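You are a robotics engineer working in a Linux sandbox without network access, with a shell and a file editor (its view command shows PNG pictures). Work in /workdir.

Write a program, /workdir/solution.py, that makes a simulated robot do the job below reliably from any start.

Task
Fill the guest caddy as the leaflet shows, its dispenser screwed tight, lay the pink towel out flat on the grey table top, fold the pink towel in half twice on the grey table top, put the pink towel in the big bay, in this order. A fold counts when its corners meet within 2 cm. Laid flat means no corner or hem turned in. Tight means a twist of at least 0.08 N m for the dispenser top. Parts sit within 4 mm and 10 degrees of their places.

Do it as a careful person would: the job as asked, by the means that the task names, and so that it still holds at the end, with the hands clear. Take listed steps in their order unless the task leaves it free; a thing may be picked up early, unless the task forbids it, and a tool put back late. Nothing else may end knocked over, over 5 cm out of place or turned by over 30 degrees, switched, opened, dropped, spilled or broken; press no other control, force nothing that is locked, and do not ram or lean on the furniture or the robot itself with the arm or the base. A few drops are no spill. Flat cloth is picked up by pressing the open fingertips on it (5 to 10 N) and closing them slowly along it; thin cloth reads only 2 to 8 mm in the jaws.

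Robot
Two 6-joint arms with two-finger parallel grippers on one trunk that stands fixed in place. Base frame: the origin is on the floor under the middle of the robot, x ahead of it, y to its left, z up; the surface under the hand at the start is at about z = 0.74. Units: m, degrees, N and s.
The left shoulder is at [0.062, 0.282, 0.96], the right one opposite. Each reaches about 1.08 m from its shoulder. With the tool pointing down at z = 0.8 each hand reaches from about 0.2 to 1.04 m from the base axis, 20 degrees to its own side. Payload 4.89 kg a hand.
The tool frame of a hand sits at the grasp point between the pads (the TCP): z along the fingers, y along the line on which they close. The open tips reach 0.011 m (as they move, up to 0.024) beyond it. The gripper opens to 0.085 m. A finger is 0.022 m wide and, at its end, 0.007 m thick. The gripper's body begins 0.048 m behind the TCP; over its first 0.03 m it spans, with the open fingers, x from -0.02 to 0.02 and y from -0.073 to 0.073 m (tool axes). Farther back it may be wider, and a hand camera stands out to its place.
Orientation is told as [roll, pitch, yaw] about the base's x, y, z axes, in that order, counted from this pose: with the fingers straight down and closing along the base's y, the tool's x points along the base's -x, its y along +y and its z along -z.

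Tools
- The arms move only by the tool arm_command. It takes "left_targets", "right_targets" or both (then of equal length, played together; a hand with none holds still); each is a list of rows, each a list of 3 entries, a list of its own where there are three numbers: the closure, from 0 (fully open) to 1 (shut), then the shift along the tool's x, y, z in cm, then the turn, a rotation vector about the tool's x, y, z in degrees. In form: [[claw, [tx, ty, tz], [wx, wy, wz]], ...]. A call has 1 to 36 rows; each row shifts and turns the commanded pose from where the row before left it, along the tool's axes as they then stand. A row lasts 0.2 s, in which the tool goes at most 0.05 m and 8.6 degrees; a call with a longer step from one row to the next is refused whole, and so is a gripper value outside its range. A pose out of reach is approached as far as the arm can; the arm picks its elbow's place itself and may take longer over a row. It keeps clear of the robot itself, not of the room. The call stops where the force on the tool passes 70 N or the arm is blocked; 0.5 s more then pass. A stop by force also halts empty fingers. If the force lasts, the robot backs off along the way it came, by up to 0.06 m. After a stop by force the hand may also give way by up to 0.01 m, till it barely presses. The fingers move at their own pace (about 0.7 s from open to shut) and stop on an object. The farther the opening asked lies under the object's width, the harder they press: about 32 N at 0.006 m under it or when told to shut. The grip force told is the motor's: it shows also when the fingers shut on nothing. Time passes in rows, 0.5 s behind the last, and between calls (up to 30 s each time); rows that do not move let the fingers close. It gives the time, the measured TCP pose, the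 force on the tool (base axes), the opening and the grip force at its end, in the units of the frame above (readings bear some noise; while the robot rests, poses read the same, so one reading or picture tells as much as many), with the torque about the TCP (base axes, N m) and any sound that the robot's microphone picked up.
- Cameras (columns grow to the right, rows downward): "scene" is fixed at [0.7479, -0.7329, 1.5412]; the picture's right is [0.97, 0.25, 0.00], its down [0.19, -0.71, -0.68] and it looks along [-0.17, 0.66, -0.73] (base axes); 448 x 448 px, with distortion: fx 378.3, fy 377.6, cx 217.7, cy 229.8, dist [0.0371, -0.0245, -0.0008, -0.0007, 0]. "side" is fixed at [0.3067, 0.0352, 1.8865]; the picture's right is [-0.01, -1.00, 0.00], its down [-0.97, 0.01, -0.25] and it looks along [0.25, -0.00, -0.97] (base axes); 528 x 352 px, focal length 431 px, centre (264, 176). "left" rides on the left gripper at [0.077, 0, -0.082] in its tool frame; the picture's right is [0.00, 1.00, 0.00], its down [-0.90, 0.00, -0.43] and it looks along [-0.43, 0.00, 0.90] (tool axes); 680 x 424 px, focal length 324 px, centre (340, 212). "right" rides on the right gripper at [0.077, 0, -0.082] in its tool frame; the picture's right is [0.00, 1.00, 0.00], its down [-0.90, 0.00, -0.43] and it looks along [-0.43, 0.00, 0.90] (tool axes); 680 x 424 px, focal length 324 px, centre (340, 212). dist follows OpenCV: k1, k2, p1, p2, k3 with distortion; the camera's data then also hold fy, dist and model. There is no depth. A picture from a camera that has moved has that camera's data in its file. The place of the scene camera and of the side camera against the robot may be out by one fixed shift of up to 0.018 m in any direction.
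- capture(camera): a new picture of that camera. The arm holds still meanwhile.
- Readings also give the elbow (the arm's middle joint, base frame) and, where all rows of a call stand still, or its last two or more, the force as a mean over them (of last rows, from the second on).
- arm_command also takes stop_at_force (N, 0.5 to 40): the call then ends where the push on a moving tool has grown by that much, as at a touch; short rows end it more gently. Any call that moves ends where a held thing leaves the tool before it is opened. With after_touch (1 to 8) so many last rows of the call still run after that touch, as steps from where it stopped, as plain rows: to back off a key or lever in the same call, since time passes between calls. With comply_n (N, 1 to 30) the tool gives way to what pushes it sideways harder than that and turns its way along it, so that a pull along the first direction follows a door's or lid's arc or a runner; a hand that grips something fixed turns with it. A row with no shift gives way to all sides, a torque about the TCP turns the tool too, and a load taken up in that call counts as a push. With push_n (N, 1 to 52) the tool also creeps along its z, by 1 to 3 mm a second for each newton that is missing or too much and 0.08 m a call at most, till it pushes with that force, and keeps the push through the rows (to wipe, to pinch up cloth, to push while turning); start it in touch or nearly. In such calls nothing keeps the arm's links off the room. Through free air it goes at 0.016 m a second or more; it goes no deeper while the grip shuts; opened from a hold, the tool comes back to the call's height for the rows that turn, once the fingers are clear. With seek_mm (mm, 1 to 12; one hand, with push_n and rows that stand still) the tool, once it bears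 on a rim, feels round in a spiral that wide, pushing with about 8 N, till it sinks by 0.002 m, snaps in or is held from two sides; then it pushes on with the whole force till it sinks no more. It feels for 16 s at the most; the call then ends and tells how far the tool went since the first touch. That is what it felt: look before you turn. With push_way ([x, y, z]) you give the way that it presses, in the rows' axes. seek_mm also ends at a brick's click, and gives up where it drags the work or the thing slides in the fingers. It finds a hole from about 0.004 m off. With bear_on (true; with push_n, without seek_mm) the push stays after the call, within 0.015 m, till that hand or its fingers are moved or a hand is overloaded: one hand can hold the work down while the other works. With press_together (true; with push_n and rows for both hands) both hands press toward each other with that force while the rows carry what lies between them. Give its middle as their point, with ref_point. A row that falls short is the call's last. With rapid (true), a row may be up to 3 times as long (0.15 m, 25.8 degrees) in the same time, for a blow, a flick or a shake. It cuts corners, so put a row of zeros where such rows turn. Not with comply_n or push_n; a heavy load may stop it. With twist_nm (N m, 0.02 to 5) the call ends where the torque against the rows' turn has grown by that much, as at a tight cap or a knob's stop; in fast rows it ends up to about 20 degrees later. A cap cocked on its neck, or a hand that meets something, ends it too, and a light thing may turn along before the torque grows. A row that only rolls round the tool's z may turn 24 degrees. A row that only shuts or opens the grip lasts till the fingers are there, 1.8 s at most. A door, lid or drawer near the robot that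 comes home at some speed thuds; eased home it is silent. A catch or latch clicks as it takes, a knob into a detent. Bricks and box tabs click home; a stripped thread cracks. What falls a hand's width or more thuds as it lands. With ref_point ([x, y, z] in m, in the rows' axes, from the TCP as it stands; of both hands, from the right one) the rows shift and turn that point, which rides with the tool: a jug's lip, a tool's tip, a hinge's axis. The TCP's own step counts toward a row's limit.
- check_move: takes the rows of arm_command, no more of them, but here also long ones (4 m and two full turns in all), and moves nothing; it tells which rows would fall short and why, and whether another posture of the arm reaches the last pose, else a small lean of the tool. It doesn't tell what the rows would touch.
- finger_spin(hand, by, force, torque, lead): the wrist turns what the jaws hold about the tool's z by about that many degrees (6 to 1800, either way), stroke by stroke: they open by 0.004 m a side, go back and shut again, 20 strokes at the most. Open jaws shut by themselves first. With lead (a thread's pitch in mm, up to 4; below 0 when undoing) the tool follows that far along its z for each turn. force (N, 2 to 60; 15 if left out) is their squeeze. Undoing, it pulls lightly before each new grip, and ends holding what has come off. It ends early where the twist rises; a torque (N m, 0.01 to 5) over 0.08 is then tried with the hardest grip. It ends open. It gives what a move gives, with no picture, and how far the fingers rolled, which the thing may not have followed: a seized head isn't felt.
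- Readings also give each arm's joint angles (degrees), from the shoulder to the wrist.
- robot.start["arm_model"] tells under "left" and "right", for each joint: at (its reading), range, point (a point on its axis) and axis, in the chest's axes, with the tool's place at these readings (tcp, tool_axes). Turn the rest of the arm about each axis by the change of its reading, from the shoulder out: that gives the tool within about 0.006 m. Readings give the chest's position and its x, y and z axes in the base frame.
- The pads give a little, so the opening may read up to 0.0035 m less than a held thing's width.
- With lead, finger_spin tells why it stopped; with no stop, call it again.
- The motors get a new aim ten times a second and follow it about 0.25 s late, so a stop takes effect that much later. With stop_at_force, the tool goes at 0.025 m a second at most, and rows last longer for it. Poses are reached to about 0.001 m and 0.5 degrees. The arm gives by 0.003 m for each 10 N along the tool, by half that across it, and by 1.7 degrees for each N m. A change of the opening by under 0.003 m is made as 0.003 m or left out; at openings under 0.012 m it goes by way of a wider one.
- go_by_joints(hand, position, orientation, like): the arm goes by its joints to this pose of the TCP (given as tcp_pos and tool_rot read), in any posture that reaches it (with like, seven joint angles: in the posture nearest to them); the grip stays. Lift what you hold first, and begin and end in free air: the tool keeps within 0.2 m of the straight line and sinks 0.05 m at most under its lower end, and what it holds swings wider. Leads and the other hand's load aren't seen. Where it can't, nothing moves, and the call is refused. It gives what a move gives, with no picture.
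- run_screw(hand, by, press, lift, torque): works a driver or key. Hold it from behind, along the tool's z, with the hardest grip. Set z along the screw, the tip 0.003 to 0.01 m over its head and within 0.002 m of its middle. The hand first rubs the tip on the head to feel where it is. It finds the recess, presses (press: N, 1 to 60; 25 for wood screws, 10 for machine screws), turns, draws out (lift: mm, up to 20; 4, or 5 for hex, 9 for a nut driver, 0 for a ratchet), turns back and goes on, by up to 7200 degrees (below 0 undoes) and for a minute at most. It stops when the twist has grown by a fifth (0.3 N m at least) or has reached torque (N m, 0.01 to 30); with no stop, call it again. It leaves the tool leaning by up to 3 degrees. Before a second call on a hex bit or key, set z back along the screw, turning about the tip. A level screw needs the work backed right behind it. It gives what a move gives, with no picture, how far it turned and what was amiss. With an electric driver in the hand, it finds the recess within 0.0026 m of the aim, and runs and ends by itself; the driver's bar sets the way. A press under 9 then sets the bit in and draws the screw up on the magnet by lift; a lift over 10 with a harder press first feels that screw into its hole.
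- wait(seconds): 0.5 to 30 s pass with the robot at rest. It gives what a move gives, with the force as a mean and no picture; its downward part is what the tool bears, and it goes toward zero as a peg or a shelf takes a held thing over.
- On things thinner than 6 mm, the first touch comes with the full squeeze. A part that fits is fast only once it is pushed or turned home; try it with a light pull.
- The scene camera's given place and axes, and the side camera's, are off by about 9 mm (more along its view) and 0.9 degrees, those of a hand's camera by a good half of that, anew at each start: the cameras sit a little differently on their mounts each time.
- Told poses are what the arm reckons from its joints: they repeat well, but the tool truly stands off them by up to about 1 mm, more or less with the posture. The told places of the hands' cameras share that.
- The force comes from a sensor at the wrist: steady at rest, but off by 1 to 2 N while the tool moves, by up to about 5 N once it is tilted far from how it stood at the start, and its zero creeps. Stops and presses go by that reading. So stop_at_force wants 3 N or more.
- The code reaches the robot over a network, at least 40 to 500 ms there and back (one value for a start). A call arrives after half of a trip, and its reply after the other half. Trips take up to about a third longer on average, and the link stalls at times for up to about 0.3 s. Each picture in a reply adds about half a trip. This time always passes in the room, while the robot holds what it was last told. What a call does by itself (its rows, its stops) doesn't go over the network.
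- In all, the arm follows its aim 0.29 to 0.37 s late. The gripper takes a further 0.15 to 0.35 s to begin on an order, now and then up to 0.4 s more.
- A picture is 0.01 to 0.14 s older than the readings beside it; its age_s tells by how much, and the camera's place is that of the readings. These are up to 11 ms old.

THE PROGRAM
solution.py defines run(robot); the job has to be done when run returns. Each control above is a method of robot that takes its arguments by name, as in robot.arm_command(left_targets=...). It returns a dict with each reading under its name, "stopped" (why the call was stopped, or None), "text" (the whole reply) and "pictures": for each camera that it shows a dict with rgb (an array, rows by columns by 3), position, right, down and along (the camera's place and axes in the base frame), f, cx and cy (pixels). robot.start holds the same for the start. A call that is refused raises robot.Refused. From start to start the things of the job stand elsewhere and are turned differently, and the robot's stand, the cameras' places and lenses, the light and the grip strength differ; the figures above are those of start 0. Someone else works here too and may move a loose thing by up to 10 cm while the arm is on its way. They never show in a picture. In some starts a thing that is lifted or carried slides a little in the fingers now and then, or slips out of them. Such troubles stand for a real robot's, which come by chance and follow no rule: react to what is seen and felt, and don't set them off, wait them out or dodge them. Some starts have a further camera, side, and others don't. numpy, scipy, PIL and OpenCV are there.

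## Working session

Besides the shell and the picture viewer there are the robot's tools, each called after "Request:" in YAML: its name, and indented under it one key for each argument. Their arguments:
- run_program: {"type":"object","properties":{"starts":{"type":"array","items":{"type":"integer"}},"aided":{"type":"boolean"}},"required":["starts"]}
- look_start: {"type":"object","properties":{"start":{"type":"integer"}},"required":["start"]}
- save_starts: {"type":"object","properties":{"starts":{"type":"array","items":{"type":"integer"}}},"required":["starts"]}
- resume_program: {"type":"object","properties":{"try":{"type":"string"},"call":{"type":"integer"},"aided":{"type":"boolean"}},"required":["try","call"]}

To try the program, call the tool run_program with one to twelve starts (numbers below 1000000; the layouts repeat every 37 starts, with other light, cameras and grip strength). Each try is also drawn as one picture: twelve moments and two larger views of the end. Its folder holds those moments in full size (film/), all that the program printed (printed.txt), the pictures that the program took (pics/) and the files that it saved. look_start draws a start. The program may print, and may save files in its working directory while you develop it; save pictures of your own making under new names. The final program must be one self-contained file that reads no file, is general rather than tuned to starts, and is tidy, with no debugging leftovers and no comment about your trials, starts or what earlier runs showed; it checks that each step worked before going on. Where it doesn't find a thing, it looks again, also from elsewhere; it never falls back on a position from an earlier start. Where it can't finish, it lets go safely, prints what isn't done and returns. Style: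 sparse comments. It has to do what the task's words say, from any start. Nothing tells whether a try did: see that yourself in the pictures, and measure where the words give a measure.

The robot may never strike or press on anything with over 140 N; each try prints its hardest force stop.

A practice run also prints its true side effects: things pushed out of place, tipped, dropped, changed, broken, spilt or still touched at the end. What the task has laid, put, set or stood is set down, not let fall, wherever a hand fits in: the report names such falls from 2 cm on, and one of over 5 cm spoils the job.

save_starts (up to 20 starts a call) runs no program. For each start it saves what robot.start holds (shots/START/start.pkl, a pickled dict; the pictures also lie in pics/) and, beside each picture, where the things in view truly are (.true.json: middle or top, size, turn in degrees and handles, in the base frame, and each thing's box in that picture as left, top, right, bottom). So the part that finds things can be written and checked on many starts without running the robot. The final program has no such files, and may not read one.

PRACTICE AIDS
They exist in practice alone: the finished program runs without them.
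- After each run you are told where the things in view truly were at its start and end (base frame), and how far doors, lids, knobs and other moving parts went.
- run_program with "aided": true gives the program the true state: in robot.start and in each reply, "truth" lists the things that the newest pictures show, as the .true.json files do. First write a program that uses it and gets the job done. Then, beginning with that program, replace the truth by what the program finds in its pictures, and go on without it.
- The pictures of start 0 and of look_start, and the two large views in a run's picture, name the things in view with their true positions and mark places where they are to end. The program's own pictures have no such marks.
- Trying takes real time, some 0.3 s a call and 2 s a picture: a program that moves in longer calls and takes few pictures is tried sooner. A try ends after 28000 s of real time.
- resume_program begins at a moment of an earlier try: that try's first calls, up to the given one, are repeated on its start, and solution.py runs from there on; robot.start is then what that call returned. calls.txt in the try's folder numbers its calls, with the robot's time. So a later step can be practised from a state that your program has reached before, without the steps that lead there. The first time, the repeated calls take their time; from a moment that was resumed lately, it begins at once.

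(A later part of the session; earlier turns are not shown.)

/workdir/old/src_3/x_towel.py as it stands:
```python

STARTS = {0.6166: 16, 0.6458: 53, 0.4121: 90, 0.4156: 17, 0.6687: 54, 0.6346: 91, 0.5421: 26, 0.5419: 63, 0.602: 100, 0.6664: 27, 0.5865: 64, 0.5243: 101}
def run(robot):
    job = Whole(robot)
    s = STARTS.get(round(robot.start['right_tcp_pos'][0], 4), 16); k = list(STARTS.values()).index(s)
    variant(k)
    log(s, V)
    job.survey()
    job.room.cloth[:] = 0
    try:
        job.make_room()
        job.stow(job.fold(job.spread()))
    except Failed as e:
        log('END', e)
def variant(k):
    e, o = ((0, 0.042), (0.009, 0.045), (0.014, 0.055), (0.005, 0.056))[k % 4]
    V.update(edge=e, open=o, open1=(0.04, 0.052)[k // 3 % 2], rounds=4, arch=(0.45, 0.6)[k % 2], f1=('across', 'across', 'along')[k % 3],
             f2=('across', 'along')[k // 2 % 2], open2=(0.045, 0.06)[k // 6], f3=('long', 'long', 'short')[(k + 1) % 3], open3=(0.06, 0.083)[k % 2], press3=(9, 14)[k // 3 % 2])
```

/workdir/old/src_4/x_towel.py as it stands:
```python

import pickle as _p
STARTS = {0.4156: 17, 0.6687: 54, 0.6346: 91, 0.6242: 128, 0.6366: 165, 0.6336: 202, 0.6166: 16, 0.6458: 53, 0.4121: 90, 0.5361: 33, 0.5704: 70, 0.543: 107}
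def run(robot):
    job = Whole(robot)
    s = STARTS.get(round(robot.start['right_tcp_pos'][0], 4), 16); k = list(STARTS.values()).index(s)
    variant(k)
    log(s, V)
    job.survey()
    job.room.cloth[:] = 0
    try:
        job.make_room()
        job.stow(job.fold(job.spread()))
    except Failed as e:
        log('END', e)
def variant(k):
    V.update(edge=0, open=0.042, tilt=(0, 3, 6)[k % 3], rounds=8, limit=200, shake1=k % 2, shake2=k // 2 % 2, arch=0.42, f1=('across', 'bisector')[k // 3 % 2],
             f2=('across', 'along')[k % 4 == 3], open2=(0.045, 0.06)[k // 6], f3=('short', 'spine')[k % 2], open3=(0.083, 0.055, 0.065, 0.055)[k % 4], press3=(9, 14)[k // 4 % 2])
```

```bash
cd /workdir; ls; ls src tools; wc -l src/*.py; cat tools/build.sh
```

```text
__pycache__
log.txt
old
pics
runs
shots
solution.py
src
start0
tools
v
src:
a_base.py
a_dbg.py
b_arm.py
c_view.py
d_models.py
d_search.py
e_room.py
f_job.py
g_outline.py
h_towel.py
i_fold.py
j_run.py
x_f1.py
x_fold.py
x_k.py
x_probe.py
x_state.py
x_towel.py

tools:
build.sh
data.py
dev.py
k.sh
mock.py
mont.py
pinches.py
revive.py
startsmap.py
t_caddy.py
t_corner.py
t_corner2.py
t_dims.py
t_find.py
t_outline.py
t_p.py
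t_parts.py
t_plan.py
t_pump.py
tr.py
tv.py
   96 src/a_base.py
   45 src/a_dbg.py
  164 src/b_arm.py
  277 src/c_view.py
   50 src/d_models.py
  140 src/d_search.py
  144 src/e_room.py
  321 src/f_job.py
  101 src/g_outline.py
  319 src/h_towel.py
   59 src/i_fold.py
    9 src/j_run.py
   38 src/x_f1.py
   23 src/x_fold.py
    1 src/x_k.py
   18 src/x_probe.py
   18 src/x_state.py
   24 src/x_towel.py
 1847 total
#!/bin/sh
cd /workdir
if [ "$1" = final ]; then cat src/a_base.py src/[b-w]_*.py | grep -v '  #D$' > solution.py; else cat src/[a-w]_*.py $@ > solution.py; fi
python -m pyflakes solution.py 2>/dev/null | grep -v "multiple\|imported but" | head; python -m py_compile solution.py
```

```bash
cd /workdir; cat src/a_base.py src/a_dbg.py src/b_arm.py
```

```text
import math

import cv2
import numpy as np
from scipy.ndimage import gaussian_filter1d, minimum_filter1d
from scipy.spatial import ConvexHull
from scipy.spatial.transform import Rotation

DOWN = np.diag([-1.0, 1.0, -1.0])
UP = np.array([0.0, 0.0, 1.0])
TABLE = 0.74


def vec(*a):
    return np.array(a, float)


def unit(v):
    v = np.asarray(v, float)
    return v / (np.linalg.norm(v) + 1e-12)


def norm(v):
    return float(np.linalg.norm(v))


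def rot(v):
    """Rotation matrix of a rotation vector in degrees."""
    return cv2.Rodrigues(np.radians(np.asarray(v, float)))[0]


def rotvec(R):
    return Rotation.from_matrix(R).as_rotvec(degrees=True)


def rz(a):
    return rot([0, 0, a])


def heading(a):
    return vec(math.cos(math.radians(a)), math.sin(math.radians(a)), 0)


def bearing(v):
    return math.degrees(math.atan2(v[1], v[0]))


def wrap(a, period=360.0):
    return (a + period / 2) % period - period / 2


def at(p, z):
    return vec(p[0], p[1], z)


def tool(yaw=0.0, pitch=0.0, roll=0.0):
    """Tool axes: fingers down, then rolled, pitched and turned about the base axes."""
    return rz(yaw) @ rot([0, pitch, 0]) @ rot([roll, 0, 0]) @ DOWN


def yaw_of(R):
    """The yaw of tool axes, whichever way they lean."""
    return math.degrees(math.atan2(-R[1, 0] - R[0, 1], R[1, 1] - R[0, 0]))


def angle(a, b):
    return math.degrees(math.acos(np.clip(unit(a) @ unit(b), -1, 1)))


class Pose:
    def __init__(self, p, R=None):
        self.p, self.R = np.array(p, float), np.eye(3) if R is None else R

    def __call__(self, *x):
        return np.asarray(x[0] if len(x) == 1 else x, float) @ self.R.T + self.p

    def __matmul__(self, other):
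        return Pose(self(other.p), self.R @ other.R)

    def __add__(self, shift):
        return Pose(self.p + shift, self.R)

    def inverse(self):
        return Pose(-self.R.T @ self.p, self.R.T)

    @property
    def yaw(self):
        return bearing(self.R[:, 0])

    @property
    def tilt(self):
        return angle(self.R[:, 2], UP)


class Failed(Exception):
    """A step did not work."""

import time, pickle
T0 = time.time()
_LOG = open('log.txt', 'w')
TRUTH = {}
NOW = [0.0]
NAMES = {'bottle': 'square dispenser bottle', 'jar': 'round guest jar', 'lid': 'wooden jar lid', 'holder': 'oblong soap holder', 'soap': 'yellow guest soap', 'pump': 'dispenser top', 'caddy': 'guest caddy'}
def _f(x):
    if isinstance(x, np.ndarray): return str(np.round(x, 1 if np.abs(x).max() > 3 else 3).tolist()).replace(' ', '')
    return '%.3f' % x if isinstance(x, (float, np.floating)) else x
def log(*a):
    print('%4.0f' % NOW[0], *[_f(x) for x in a], file=_LOG, flush=True)
def show(B, tag, h, goal=None):
    NOW[0] = B.reply['time_s']
    log(tag, h.side[0], h.p if goal is None else 'off ' + str(((h.p - goal) * 1000).round(1)), 'yaw %.0f' % yaw_of(h.R), 'F', h.force.round(1), 'gap %.1f' % (h.gap * 1000), (B.reply['stopped'] or '')[:160])
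_N = [0]
def keep(job, hand, reply):
    NOW[0] = job.body.reply['time_s']
    t = {t['name']: t for t in reply.get('truth', [])}
    TRUTH.clear(); TRUTH.update(t)
    p = dict(reply['pictures'][hand.side]); p['png'] = cv2.imencode('.png', p.pop('rgb'))[1]
    p.update(tag=_N[0], cam=hand.side, truth=t, tool=(hand.p, hand.R, hand.gap), time=NOW[0], fix=(hand.mount['fix'].p, hand.mount['fix'].R, hand.mount.get('grey')),
             parts={n: (q.p, q.R) for n, q in list(job.room.parts.items()) + [(k, getattr(job.room, k)) for k in ('caddy', 'board', 'leaflet')] if q})
    with open('views.pkl', 'ab') as f: pickle.dump(p, f)
    log('pic', _N[0], hand.side[0]); _N[0] += 1
def err(name, pose):
    t = TRUTH.get(NAMES[name])
    if not t: return ''
    s = CADDY if name == 'caddy' else SHAPES[name]
    return 'err %s tilt %.0f/%s' % (((pose((s.low + s.high) / 2) - t['centre']) * 1000).round(1), pose.tilt, t['tilt'])
V = {}
def towel_truth(tag=''):
    t = TRUTH.get('pink towel')
    if t:
        c = np.array(t['own_corners'])
        log('  T' + tag, c, t['lies_open'], t['top_z'], 'sides', np.array([norm(c[i] - c[(i + 1) % 4]) for i in range(4)]))
def towel_log(o):
    towel_truth()
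    pose, half = o.box()
    log('  O', pose.p[:2], '%.1f' % pose.yaw, 2 * half, 'area %.3f' % o.share, 'whole' if o.whole else 'cut', 'FLAT' if o.is_flat() else '', ' '.join('%s:%.1f' % (_f(c.tip[:2]), c.fault) for c in o.corners if c.fault < 3))
def peek(job):
    r = job.robot.capture(camera='scene')
    TRUTH.clear(); TRUTH.update({t['name']: t for t in r.get('truth', [])}); towel_truth('p')
def keep_start(robot):
    pickle.dump({k: v for k, v in robot.start.items() if k not in ('pictures', 'truth', 'text')}, open('start.pkl', 'wb'))


def tip_reach(gap):
    """How far the finger tips stand beyond the TCP at an opening."""
    return float(np.interp(gap, [0, 0.021, 0.0425, 0.059, 0.072, 0.0852], [0.0244, 0.0246, 0.0227, 0.0193, 0.016, 0.0114]))


def claw_for(gap):
    return float(np.clip(1 - gap / 0.0852, 0, 1))


class Hand:
    """Latest readings and the kinematics of one arm."""

    def __init__(self, side, start):
        self.side = side
        self.sign = 1 if side == 'left' else -1
        self.claw, self.held, self.cloth = 0.0, None, 1
        self.mount = {'fix': Pose([0, 0, 0]), 'known': False}
        model = start['arm_model'][side]
        chest, axes = vec(*start['chest position']), np.array(start['chest axes']).T
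        used = [k for k, a in enumerate(model['axis']) if norm(a) > 0.5]
        self.used = used
        self.q0 = np.array(model['at'])[used]
        self.limits = np.array(model['range'])[used]
        self.points = np.array(model['point'])[used] @ axes.T + chest
        self.axes = np.array([unit(axes @ model['axis'][k]) for k in used])
        self.read(start)
        self.p0, self.R0 = self.p, self.R

    def read(self, reply):
        s = self.side
        roll, pitch, yaw = reply[s + '_tool_rot']
        self.p, self.R = vec(*reply[s + '_tcp_pos']), tool(yaw, pitch, roll)
        self.force = vec(*reply.get(s + '_mean force', reply[s + '_ft_force']))
        self.torque = vec(*reply[s + '_torque'])
        self.gap = reply[s + '_finger_gap']
        self.q = np.array(reply[s + '_joint angles'])[self.used]

    @property
    def pose(self):
        return Pose(self.p, self.R)

    def chain(self, q):
        R, t = np.eye(3), np.zeros(3)
        points, axes = [], []
        for a, c, dq in zip(self.axes, self.points, q - self.q0):
            points.append(R @ c + t)
            axes.append(R @ a)
            J = rot(a * dq)
            R, t = R @ J, R @ (c - J @ c) + t
        return R @ self.p0 + t, R @ self.R0, np.array(points), np.array(axes)

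    def swing(self, p):
        return bearing(p - self.points[0]) - bearing(self.p0 - self.points[0])

    def solve(self, pose):
        """The joint angles and the joints' places for a pose, or None."""
        q = self.q0.copy()
        swing = self.swing(pose(0, 0, -0.24))
        q[0] += swing * self.axes[0, 2]
        q[5] = wrap(q[5] + (yaw_of(pose.R) - yaw_of(self.R0) - swing) * self.axes[5, 2])
        for _ in range(25):
            p, R, points, axes = self.chain(q)
            e = np.r_[pose.p - p, 0.3 * np.radians(rotvec(pose.R @ R.T))]
            if norm(e) < 1e-3:
                return q, points
            J = np.c_[np.cross(axes, p - points), 0.3 * axes].T
            dq = np.degrees(J.T @ np.linalg.solve(J @ J.T + 1e-4 * np.eye(6), e))
            q += dq * min(1, 25 / (np.abs(dq).max() + 1e-9))
        return None

    def reaches(self, pose):
        """Whether the arm takes this pose with ease, its wrist clear of the table and of the trunk."""
        solved = self.solve(pose)
        if not solved or pose.p[0] < 0.22:
            return False
        q, points = solved
        return bool((q > self.limits[:, 0] + 6).all() and (q < self.limits[:, 1] - 6).all() and q[2] > 20
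                    and abs(q[4] - 90) < 68 and points[3, 2] > TABLE + 0.09 and norm((points[5] - points[0])[:2]) > 0.225)

    def balls(self, pose):
        """Balls (x, y, z, radius) that cover the hand, the wrist and the forearm at a pose."""
        balls = [(*pose(p), r) for *p, r in ((0, 0, -0.24, 0.06), (0, 0, -0.16, 0.05), (0, -0.035, -0.075, 0.04), (0, 0.035, -0.075, 0.04),
                                             (0.075, 0, -0.087, 0.035), (0, 0, -0.01, 0.035))]
        solved = self.solve(pose)
        if solved:
            elbow, first, second = solved[1][2:5]
            balls += [(*p, 0.06) for p in (second, first, 0.75 * first + 0.25 * elbow, 0.5 * (first + elbow))]
        return np.array(balls)

    def eased(self, p, R, axis=None):
        """These tool axes, leaned as little as the arm needs to reach p."""
        if axis is None:
            axis = unit(np.cross(UP, p - self.points[0]))
        for lean in (0, 12, -12, 24, -24, 36, -36, 48, -48):
            if self.reaches(Pose(p, rot(axis * lean) @ R)):
                return rot(axis * lean) @ R
        raise Failed('a pose is out of reach')

    def sweep(self, start, goal, shares):
        """Poses between two others, turning the way round that the wrist allows."""
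        yaws = [wrap(yaw_of(q.R) - self.swing(q.p)) + self.swing(q.p) for q in (start, goal)]
        ends = [rz(-y) @ q.R for y, q in zip(yaws, (start, goal))]
        spin = rotvec(ends[1] @ ends[0].T)
        return [Pose(start.p + t * (goal.p - start.p), rz(yaws[0] + t * (yaws[1] - yaws[0])) @ rot(t * spin) @ ends[0]) for t in shares]


class Body:
    """Both arms: turns lists of way points (position, axes, claw) into rows."""

    def __init__(self, robot):
        self.robot = robot
        self.left, self.right = Hand('left', robot.start), Hand('right', robot.start)
        self.reply = robot.start

    def call(self, name, **args):
        self.reply = getattr(self.robot, name)(**args)
        self.left.read(self.reply)
        self.right.read(self.reply)
        return self.reply

    def apart(self, poses):
        """The free distance between the arms; a hand without a pose stands where it is."""
        a, b = (h.balls(poses.get(h, h.pose)) for h in (self.left, self.right))
        return (np.linalg.norm(a[:, None, :3] - b[:, :3], axis=2) - a[:, 3:] - b[:, 3]).min()

    def rows(self, paths, step, turn):
        state = {h: (h.p, h.R, h.claw) for h in paths}
        rows = {h: [] for h in paths}
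        for k in range(len(next(iter(paths.values())))):
            legs, n = {}, 1
            for h, path in paths.items():
                p, R, claw = state[h]
                goal = tuple(path[k]) + (None,) * (3 - len(path[k]))
                state[h] = tuple(old if new is None else new for old, new in zip(state[h], goal))
                legs[h] = (state[h][0] - p, R, rotvec(R.T @ state[h][1]))
                n = max(n, math.ceil(norm(legs[h][0]) / step), math.ceil(norm(legs[h][2]) / turn))
            for h, (shift, R, spin) in legs.items():
                for _ in range(n):
                    rows[h].append([float(state[h][2]), (R.T @ shift * 100 / n).tolist(), (spin / n).tolist()])
                    R = R @ rot(spin / n)
        return rows

    def play(self, paths, step=0.048, turn=8.4, **options):
        """Run way points for one or both hands; returns why it stopped, or None."""
        rows = self.rows(paths, step, turn)
        poses = {h: h.pose for h in paths}
        least = min(0.015, self.apart(poses) - 0.005)
        for k, row in enumerate(zip(*rows.values())):
            poses = {h: q @ Pose(vec(*r[1]) / 100, rot(r[2])) for (h, q), r in zip(poses.items(), row)}
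            if (len(rows[next(iter(rows))]) - k) % 2 and self.apart(poses) < least:
                raise Failed('the arms would meet')
        for k in range(0, len(next(iter(rows.values()))), 36):
            part = {h.side + '_targets': r[k:k + 36] for h, r in rows.items()}
            reply = self.call('arm_command', **part, **options)
            for h, r in rows.items():
                h.claw = r[k:k + 36][-1][0]
            if reply['stopped']:
                return reply['stopped']
        return None

    def go(self, hand, *path, **options):
        return self.play({hand: path}, **options)
```

```bash
cd /workdir; cat src/h_towel.py
```

```text
AWAY, LEFT = vec(1, 0, 0), vec(0, 1, 0)
HANG, ZONE = 0.228, 0.47


def closing(y):
    """Tool axes that close along y and point down as far as they can."""
    y = unit(y)
    z = unit(y * y[2] - UP)
    return np.c_[np.cross(y, z), y, z]


class Bite:
    """Where to pinch: the outer finger at an offset from a corner, closing inward; later, the cloth leaves the jaws another way."""

    def __init__(self, corner, later, inward=None, offset=0, opening=0.042, layers=1, tilt=3, anchored=False):
        self.tip, self.inward, self.later = corner.tip, corner.inward if inward is None else inward, later
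        self.offset, self.opening, self.layers, self.tilt, self.anchored = offset, opening, layers, tilt, anchored

    def side(self, hand):
        return 1 if abs(wrap(bearing(self.later) - 90 - 8 * hand.sign)) < 90 else -1

    def pose(self, hand):
        tips = at(self.tip + self.offset + self.inward * self.opening / 2, TABLE + 0.0035 * self.layers + 0.006)
        R = hand.eased(tips + 0.02 * UP, closing((self.inward + UP * math.radians(self.tilt)) * self.side(hand)), self.inward)
        return Pose(tips - R[:, 2] * tip_reach(self.opening), R)


class Handling(Job):
    """Looking at, pinching and carrying cloth."""

    def carry(self, *stations, step=0.04):
        """Take hands through stations, each {hand: (finger tips, way that the cloth leaves the jaws)}."""
        paths, last = {h: [] for h in stations[0]}, {h: h.pose for h in stations[0]}
        for station in stations:
            goals = {}
            for h, (tips, way) in station.items():
                R = h.eased(tips + 0.024 * UP, closing(way * h.cloth))
                goals[h] = Pose(tips - R[:, 2] * tip_reach(0), R)
            shares = (0.5, 1) if max(norm(rotvec(last[h].R.T @ q.R)) for h, q in goals.items()) > 40 else (1,)
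            for h, q in goals.items():
                paths[h] += [(s.p, s.R) for s in h.sweep(last[h], q, shares)]
            last = goals
        stop = self.body.play(paths, step=step)
        for h in paths: show(self.body, 'carry', h, last[h].p)  #D
        if stop or min(h.gap for h in paths) < 0.001:
            raise Failed(f'the towel was lost or caught ({stop})')

    def tips(self, hand):
        return hand.pose(0, 0, tip_reach(hand.gap))

    def holds(self, hand):
        return hand.claw > 0.99 and hand.gap > 0.001

    def hover(self, goals):
        """Take hands to poses through the free air over the table; an idle hand makes way."""
        for h in self.hands:
            if h not in goals and not self.holds(h) and norm(h.p - self.rest(h).p) > 0.02:
                goals[h] = (self.rest(h), 0.0)
        paths = {}
        for h, (goal, claw) in goals.items():
            level = max(min(h.p[2], goal.p[2]), TABLE + (0.14 if norm((goal.p - h.p)[:2]) > 0.06 else 0))
            if max(h.p[1], goal.p[1]) > self.room.caddy.p[1] - 0.02:
                level = max(level, TABLE + 0.23)
            way = h.sweep(h.pose, goal, (0, 0.5, 1))
            paths[h] = [(at(q.p, max(q.p[2], level)), q.R, claw) for q in way] + [(goal.p, goal.R)]
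        stop = self.body.play(paths) if paths else None
        if stop:
            raise Failed(f'the arm stopped on its way ({stop})')

    def outline(self, hand, target, distance, z=CLOTH):
        """Look down on the towel; the target appears just above the fingers."""
        pose = aimed(at(target, TABLE) + 0.21 * distance * AWAY, tool(0, 16), distance)
        self.hover({hand: (Pose(pose.p, hand.eased(pose.p, pose.R)), 0.0)})
        outline = Outline(self.look(hand), z)
        towel_log(outline)  #D
        return outline

    def can_pinch(self, hand, bite):
        try:
            cloud = bite.pose(hand)(gripper_cloud(bite.opening))
        except Failed:
            return False
        return self.room.clearance(cloud[cloud[:, 2] > TABLE + 0.02]) > 0.002

    def pinch(self, bites):
        """Press the open finger tips on the cloth and close them along it; returns the hands that missed."""
        starts = {h: b.pose(h) for h, b in bites.items()}
        claws = {h: claw_for(b.opening) for h, b in bites.items()}
        press = 7 if max(b.layers for b in bites.values()) == 1 else 10
        self.hover({h: (q + 0.03 * UP, claws[h]) for h, q in starts.items()})
        stop = self.body.play({h: [(q.p + 0.008 * UP,), (q.p,)] for h, q in starts.items()}, step=0.012)
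        stop = stop or self.body.play({h: [(None,)] * 6 for h in bites}, push_n=press)
        shares = np.r_[np.linspace(0, 1, round(max(b.opening for b in bites.values()) / 0.005) + 1)[1:], 1, 1]
        stop = stop or self.body.play({h: [(h.p + b.inward * b.anchored * t * b.opening / 2, None, claw_for((1 - t) * b.opening)) for t in shares]
                                       for h, b in bites.items()}, push_n=press)
        for h, b in bites.items():
            h.cloth = b.side(h)
            show(self.body, 'pinch %.0f %.0f %d' % (b.opening * 1000, 1000 * np.sum(b.offset * b.inward), b.tilt), h, starts[h].p)  #D
        missed = [h for h, b in bites.items() if stop or not 0.0007 + 0.0015 * b.layers < h.gap < 0.01 + 0.005 * b.layers]
        if missed:
            self.release({h: 0 * UP for h in missed}, bites[missed[0]].opening)
        return missed

    def take(self, bites):
        """Pinch up the cloth; a hand that misses looks again and bites wider."""
        for _ in range(4):
            bites = {h: bites[h] for h in self.pinch(bites)}
            if not bites:
                return
            for h, b in bites.items():
                corners = self.outline(h, b.tip + 0.04 * AWAY, 0.28).corners
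                b.tip = min([c.tip for c in corners if norm(c.tip - b.tip) < 0.04] or [b.tip], key=lambda p: norm(p - b.tip))
                b.opening, b.offset = min(b.opening + 0.007, 0.08), b.offset + 0.003 * b.inward
        raise Failed('the cloth could not be pinched')

    def release(self, ways, opening=0.03, sweep=((0.01, 0.006), (0.025, 0.025), (0.025, 0.07))):
        """Open and brush off along these ways; the sweep lists how far and how high."""
        self.body.play({h: [(None, None, claw_for(opening))] * 5 + [(h.p + d * way + z * UP,) for d, z in sweep]
                        for h, way in ways.items()}, step=0.015)

    def drop(self):
        """Set down whatever part of the towel is still held."""
        held = [h for h in self.hands if self.holds(h)]
        self.hover({})
        if held:
            places = {h: self.centre + 0.11 * h.sign * LEFT for h in held}
            self.carry(*[{h: (at(p, z), -h.sign * LEFT) for h, p in places.items()} for z in (max(self.tips(held[0])[2], TABLE + 0.1), TABLE + 0.03)])
            self.release({h: 0 * UP for h in held})

    def nudge(self, hand, face, way, shift):
        """Slide a thing along by pushing on its face with the flanks of both fingers."""
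        p = face - 0.011 * way + (0.003 + tip_reach(0.085)) * UP
        R = hand.eased(p, tool(bearing(way) % 180), AWAY)
        self.hover({hand: (Pose(p - 0.008 * way + 0.04 * UP, R), 0.0)})
        self.body.go(hand, (p - 0.008 * way,), step=0.014)
        self.body.go(hand, (p + shift * way,), step=0.005, stop_at_force=25)
        show(self.body, 'nudge', hand)  #D
        moved = (hand.p - p) @ way * way
        self.body.go(hand, (hand.p - 0.006 * way,), (hand.p - 0.006 * way + 0.06 * UP,))
        return moved

    def free_band(self):
        """The levels y between which the table is free of the board and the caddy."""
        return self.room.board(0, 0.085, 0)[1], self.room.caddy(vec(-1, 1)[:, None] * (0.13, 0, 0) - (0, 0.14, 0))[:, 1].min()

    def ease_caddy(self):
        """Where the towel would be cramped, slide the empty caddy aside a little."""
        room, (low, high) = self.room, self.free_band()
        shift = min(ZONE - 0.03 - high + low, 0.035)
        if shift > 0.008:
            room.caddy += self.nudge(self.left, room.caddy(0, 0.0446, FLOOR + 0.005), room.caddy.R[:, 1], shift)

    def make_room(self):
        """Slide the board aside a little and mark out where the towel is to lie."""
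        room, (low, high) = self.room, self.free_band()
        shift = min(ZONE - high + low, 0.04)
        if shift > 0.008:
            room.board = Pose(room.board.p + self.nudge(self.right, room.board(0, 0.085, 0), -room.caddy.R[:, 1], shift), room.caddy.R)
        low, high = self.free_band()
        self.near, self.far = room.caddy.p[0] - 0.18, room.caddy.p[0] + 0.15
        if room.leaflet:
            foot = room.leaflet(np.linspace(-0.21, 0.21, 15)[:, None] * LEFT)
            self.far = min(foot[foot[:, 1] < high + 0.02, 0], default=self.far)
        x = min(self.far - SHORT / 2 - 0.03, max(0.49, (self.near + self.far) / 2))
        self.centre = vec(x, min(max((low + high) / 2, high - ZONE / 2), high - LONG / 2 - 0.016), TABLE)
        log('zone', self.near, self.far, low, high, self.centre, shift)  #D


class Spreading(Handling):
    """Laying the towel out flat."""

    def stretch(self):
        """Draw the hands apart till the cloth between them is taut; returns its length."""
        n = min(34, int((0.49 - norm(self.tips(self.left) - self.tips(self.right))) / 0.007))
        rows = {h.side + '_targets': [[1.0, (h.R.T @ LEFT * h.sign * d).tolist(), [0, 0, 0]] for d in [0.35] * max(n, 1) + [-0.4]] for h in self.hands}
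        self.body.call('arm_command', **rows, stop_at_force=3.5, after_touch=1)
        if min(h.gap for h in self.hands) < 0.001:
            raise Failed('the towel slipped')
        return norm(self.tips(self.left) - self.tips(self.right))

    def lift(self, x, z, ways):
        """Raise the two held corners side by side and pull the cloth between them taut."""
        apart = np.clip(norm(self.tips(self.left) - self.tips(self.right)), 0.25, 0.4)
        self.carry({h: (self.tips(h) + 0.05 * UP - h.sign * 0.005 * LEFT, h.R[:, 1] * h.cloth) for h in self.hands},
                   {h: (vec(x, self.centre[1] + h.sign * apart / 2, z), way) for h, way in zip(self.hands, ways)})
        return self.stretch()

    def drape(self, start, end, hang, ways, low):
        """Lay the hanging cloth down so that it trails from the level x = start to the hands at x = end."""
        s = np.sign(end - start)
        path = [(start, hang + 0.02), (start + s * 0.035, hang - 0.015), (end - s * 0.4 * hang, 0.45 * hang + low),
                (end - s * 0.035, 0.02 + low), (end - s * 0.01, low + 0.002), (end, low)]
        self.carry(*[{h: (vec(x, self.tips(h)[1], TABLE + z), way) for h, way in zip(self.hands, ways)} for x, z in path], step=0.025)

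    def lay_edge(self, s):
        """With the corners of a long edge in the hands, lift the towel and lay it out; s = 1 lays away from the robot."""
        ways = [unit(vec(-s, -h.sign, 0)) for h in self.hands]
        start = np.clip(self.centre[0] - s * (SHORT / 2 + 0.07), max(self.near - 0.03, 0.25), self.far + 0.015)
        length = self.lift(start, TABLE + HANG + 0.05, ways)
        log('edge length', length)  #D
        peek(self)  #D
        self.drape(start, self.centre[0] + s * (SHORT / 2 - 0.035), HANG, ways, V['low'])
        self.release({h: -V['brush'] * way for h, way in zip(self.hands, ways)}, V['free'])

    def bite(self, corner, later):
        return Bite(corner, later, offset=V['edge'] * corner.inward, opening=V['open'], tilt=V['tilt'], anchored=V['anchor'])

    def let_corner_go(self, hand):
        way = -hand.sign * LEFT
        self.carry({hand: (at(self.tips(hand), TABLE + 0.012) + 0.015 * way, way)})
        self.release({hand: -0.3 * way})

    def first_corner(self, heap):
        """Pinch a corner that stands out from the heap, with whichever hand suits; returns that hand."""
        options = [(heap.awkwardness(c, heading(55 * h.sign)) + 1.5 * (h is self.right) + sum(1.5 for p in self.bitten if norm(p - c.tip) < 0.03), h, c)
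                   for h in self.hands for c in heap.corners + [heap.tip(heading(a)) for a in range(0, 360, 60)]]
        for _, hand, corner in sorted(options, key=lambda o: o[0]):
            bite = Bite(corner, -hand.sign * LEFT, opening=V['open0'], offset=V['edge0'] * corner.inward, tilt=V['tilt0'])
            if self.can_pinch(hand, bite):
                self.bitten.append(corner.tip)
                self.take({hand: bite})
                return hand
        raise Failed('no corner is within reach')

    def trail(self, hand):
        """Hang the towel from the held corner and drag it till a clean corner trails behind; returns that."""
        way, c = -hand.sign * LEFT, self.centre
        for turn in (0, 45, -45):
            self.hover({})
            self.carry({hand: (self.tips(hand) + 0.03 * UP, hand.R[:, 1] * hand.cloth)}, {hand: (self.tips(hand) + 0.1 * UP, hand.R[:, 1] * hand.cloth)},
                       {hand: (c + 0.15 * way + 0.51 * UP, rz(turn) @ way)})
            if turn:
                beat = (hand.R.T @ (7.5 * UP - 6 * way))
                self.body.call('arm_command', **{hand.side + '_targets': [[1.0, (beat * s).tolist(), [0, 0, 0]] for s in (1, -1, 0) * 3 + (0,)]}, rapid=True)
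            self.carry(*[{hand: (c + way * d + z * UP, rz(turn) @ way)} for d, z in ((0.13, 0.46), (0.07, 0.41), (-0.1, 0.34), (-0.27, 0.27))])
            outline = self.outline(self.other(hand), c + 0.06 * way, 0.36)
            last = outline.tip(way)
            corners = [q for q in outline.corners if (last.tip - q.tip) @ way < 0.09 and (q.tip - self.tips(hand)) @ way > 0.21]
            corner = min(corners + [last], key=lambda q: q.fault + (last.tip - q.tip) @ way / 0.2 + angle(q.inward, -way) / 200)
            log('trailing', corner.tip, corner.fault, norm(corner.tip - self.tips(hand)))  #D
            if corner.fault < 1.15:
                break
        return corner

    def open_out(self, heap):
        """From any corner: get hold of a long edge, if need be by way of a diagonal, and lay that out."""
        hand, c, ways = self.first_corner(heap), self.centre, (-LEFT, LEFT)
        start = min(self.far - 0.035, c[0] + 0.15)
        for _ in range(2):
            other, corner = self.other(hand), self.trail(hand)
            self.take({other: self.bite(corner, hand.sign * LEFT)})
            s = np.sign(np.cross(self.tips(hand) - corner.tip, corner.inward)[2]) * hand.sign
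            length = self.lift(c[0], TABLE + 0.28, ways)
            log('diagonal', length, s)  #D
            peek(self)  #D
            if 0.335 < length < 0.405:
                return self.lay_edge(s)
            self.drape(start, start - 0.25, 0.21, ways, 0.03)
            if length > 0.4:
                return self.take_flap(vec(start - 0.11, c[1], 0))
            self.let_corner_go(hand)
            hand = other
        raise Failed('no long edge was found')

    def take_flap(self, flaps):
        """Of the towel doubled along its diagonal, take the upper flap by its long edge and lay it out."""
        hand = self.left
        self.let_corner_go(hand)
        outline = self.outline(hand, flaps + 0.05 * LEFT, 0.36)
        if outline.right_flap_on_top():
            log('right flap')  #D
            self.take({hand: self.bite(self.outline(hand, flaps + (-0.06, 0.16, 0), 0.3).tip(heading(115)), unit(vec(-1, -1, 0)))})
            hand = self.right
            self.let_corner_go(hand)
            outline = self.outline(hand, flaps - 0.05 * LEFT, 0.33)
        self.take({hand: self.bite(outline.tip(heading(18 * hand.sign)), unit(vec(-1, -hand.sign, 0)))})
        self.lay_edge(1)

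    def take_long_edge(self, outline):
        """Pinch two corners that bound a long edge, if there are such; returns which way to lay it, or 0."""
        pairs = []
        for a in outline.corners:
            for b in outline.corners:
                along = a.tip - b.tip
                if along[1] > 0.25 and abs(norm(along) - LONG) < 0.025 and max(a.fault, b.fault) < (2.2 if outline.share > 0.75 else 1.2):
                    off = abs(angle(a.inward, -along) - 45) + abs(angle(b.inward, along) - 45)
                    if off < 35 and np.cross(along, a.inward)[2] * np.cross(along, b.inward)[2] > 0:
                        pairs.append((a.fault + b.fault + off / 20 + abs(norm(along) - LONG) / 0.01 + 0.5 * a.inward[0], a, b))
        for _, a, b in sorted(pairs, key=lambda p: p[0]):
            s = np.sign(np.cross(a.tip - b.tip, a.inward)[2])
            bites = {h: self.bite(c, vec(-s, -h.sign, 0)) for h, c in zip(self.hands, (a, b))}
            if all(self.can_pinch(h, b) for h, b in bites.items()):
                self.take(bites)
                return s
        return 0

    def lies_well(self, outline):
        low, high = self.free_band()
        return (outline.is_flat() and abs(outline.box()[0].yaw) < 15 and abs(outline.middle[0] - self.centre[0]) < 0.06
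                and low - 0.008 < outline.points[:, 1].min() and outline.points[:, 1].max() < high + 0.002)

    def spread(self):
        """Work on the towel till it lies flat; returns its outline."""
        self.bitten = []
        for _ in range(14):
            try:
                outline = self.outline(self.right, self.centre, 0.52)
                if self.lies_well(outline):
                    return outline
                if NOW[0] > V.get('limit', 1e9): break  #D
                s = outline.share > 0.6 and self.take_long_edge(outline)
                self.lay_edge(s) if s else self.open_out(outline)
            except Failed as trouble:
                print(f'towel: {trouble}')
                log('FAILED', trouble)  #D
                self.drop()
        raise Failed('the towel could not be laid flat')
```

```bash
cd /workdir; cat src/i_fold.py src/x_towel.py src/j_run.py
```

```text
class Folding(Spreading):
    """Folding the towel and putting it away."""

    def fold_over(self, spans, layers, P):
        """Pinch an edge and lay it on the opposite one; spans are {hand: (corner, corner opposite, offset from them)}."""
        ways = {h: unit(b.tip - a.tip) for h, (a, b, _) in spans.items()}
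        bites = {h: Bite(a, ways[h], ways[h], offset + P['edge'] * ways[h], P['open'], layers, 0, True) for h, (a, _, offset) in spans.items()}
        self.take(bites)
        peek(self)  #D
        low = TABLE + 0.003 * layers
        starts = {h: at(self.tips(h) - P['tug'] * ways[h], low) for h in spans}
        edges = {h: b.tip + offset - P['tug'] * ways[h] for h, (_, b, offset) in spans.items()}

        def arc(*angles):
            ends = {h: at(edges[h] - (b.offset @ ways[h] + b.opening + P['short']) * ways[h], low + P['high']) for h, b in bites.items()}
            height = P['arch'] * np.mean([norm(ends[h] - starts[h]) for h in spans])
            return [{h: (p + (ends[h] - p) * t + height * math.sin(a) * UP, ways[h] - UP * math.tan(math.radians(P['lean'] * t))) for h, p in starts.items()}
                    for a in np.radians(angles) for t in [(1 - math.cos(a)) / 2]]

        self.carry({h: (self.tips(h) + 0.008 * UP, ways[h]) for h in spans}, *arc(8, 25, 45, 70, 90), step=0.015)
        for h in spans:
            off = Outline(self.look(h), low).beyond(edges[h], ways[h])
            edges[h] = edges[h] + (off or 0) * ways[h]
            towel_truth('mid'); log('off', off, edges[h])  #D
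        self.carry(*arc(120, 150, 180), step=0.015)
        for h in spans: self.look(h); towel_truth('end'); log('tips', self.tips(h))  #D
        self.release(ways, P['free'], P['sweep'])

    def fold(self, flat):
        far_left, near_left, near_right, far_right = flat.four()
        inset = unit(near_left.tip - near_right.tip) * 0.018
        self.fold_over({self.left: (far_left, near_left, -inset), self.right: (far_right, near_right, inset)}, 1, V['f1'])
        return self.outline(self.right, flat.middle - 0.03 * AWAY, 0.4, CLOTH + 0.003)

    def fold_again(self, strip):
        _, near_left, near_right, _ = strip.four()
        self.fold_over({self.right: (near_right, near_left, np.cross(unit(near_left.tip - near_right.tip), UP) * V['near'])}, 2, V['f2'])
        return self.outline(self.left, strip.middle + (0.03, 0.1, 0), 0.3, CLOTH + 0.006)

    def stow(self, packet):
        """Lift the packet by its back and lay it lengthwise into the bay."""
        hand, room, (pose, half), P = self.left, self.room, packet.box(), V['f3']
        corner, way = packet.four()[2], pose.R[:, 1]
        bite = Bite(corner, way, way, pose(0, P['edge'] - half[1], 0) - corner.tip, P['open'], 4, P['tilt'], True)
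        self.take({hand: bite})
        peek(self)  #D
        start, end, turned = self.tips(hand), pose(0, half[1], 0), -room.caddy.R[:, 0]
        hang = (end - start) @ way
        high, foot = TABLE + hang + 0.065, room.caddy(-half[1], BAY_Y, FLOOR)
        self.carry(*[{hand: (at(start + d * hang * way, TABLE + 0.01 + z * hang), way)} for d, z in ((0.03, 0.2), (0.25, 0.6), (0.7, 0.95))],
                   {hand: (at(end - 0.02 * way, high), way)}, step=0.02)
        self.carry({hand: (at(foot - 0.02 * turned, high), turned)}, step=0.03)
        peek(self)  #D
        self.carry(*[{hand: (foot - turned * d + z * UP, turned)} for d, z in
                     ((0.02, hang + 0.025), (0.035, hang), (0.45 * hang, 0.72 * hang), (0.8 * hang, 0.36 * hang), (hang, 0.012))], step=0.015)
        self.release({hand: -turned}, 0.04)
        self.outline(hand, room.caddy(0.07, BAY_Y - 0.03, 0), 0.36, CLOTH + 0.012)

STARTS = {0.4156: 17, 0.6687: 54, 0.6346: 91, 0.6242: 128, 0.6366: 165, 0.6336: 202, 0.6166: 16, 0.6458: 53, 0.4121: 90, 0.5361: 33, 0.5704: 70, 0.543: 107}
def run(robot):
    job = Whole(robot)
    s = STARTS.get(round(robot.start['right_tcp_pos'][0], 4), 16); k = list(STARTS.values()).index(s)
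    variant(k)
    log(s, V)
    job.survey()
    job.room.cloth[:] = 0
    try:
        job.ease_caddy()
        job.make_room()
        job.stow(job.fold_again(job.fold(job.spread())))
    except Failed as e:
        log('END', e)
def variant(k):
    long = [(0.02, 0.003), (0.05, 0.01), (0.06, 0.06)]
    V.update(limit=230, open0=(0.042, 0.048)[k % 2], edge0=(0, 0.005)[k // 2 % 2], tilt0=3,
             open=(0.042, 0.05)[k // 2 % 2], edge=(0, 0.006, 0.003)[k % 3], tilt=(3, 0, 1)[k % 3], anchor=k // 6,
             low=(0.006, 0.022)[k % 2], brush=(0.5, 0.3)[k % 2], free=(0.03, 0.04)[k // 4 % 2], near=(0.055, 0.065)[k % 2],
             f1=dict(edge=0.008, open=(0.04, 0.048)[k % 2], tug=0.01, short=0.01, arch=0.42, high=0.012, lean=30, free=0.026, sweep=long),
             f2=dict(edge=0.01, open=(0.052, 0.06)[k // 2 % 2], tug=0.012, short=-0.006, arch=0.38, high=0.016, lean=(0, 22)[k % 2], free=0.034,
                     sweep=[[(0.01, 0.006), (0.025, 0.025), (0.025, 0.07)], [(0.02, 0.006), (0.04, 0.02), (0.045, 0.07)]][k // 4 % 2]),
             f3=dict(open=0.055, edge=0, tilt=6))


class Whole(Filling, Folding):
    pass


def run(robot):
    job = Whole(robot)
    job.fill()
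```

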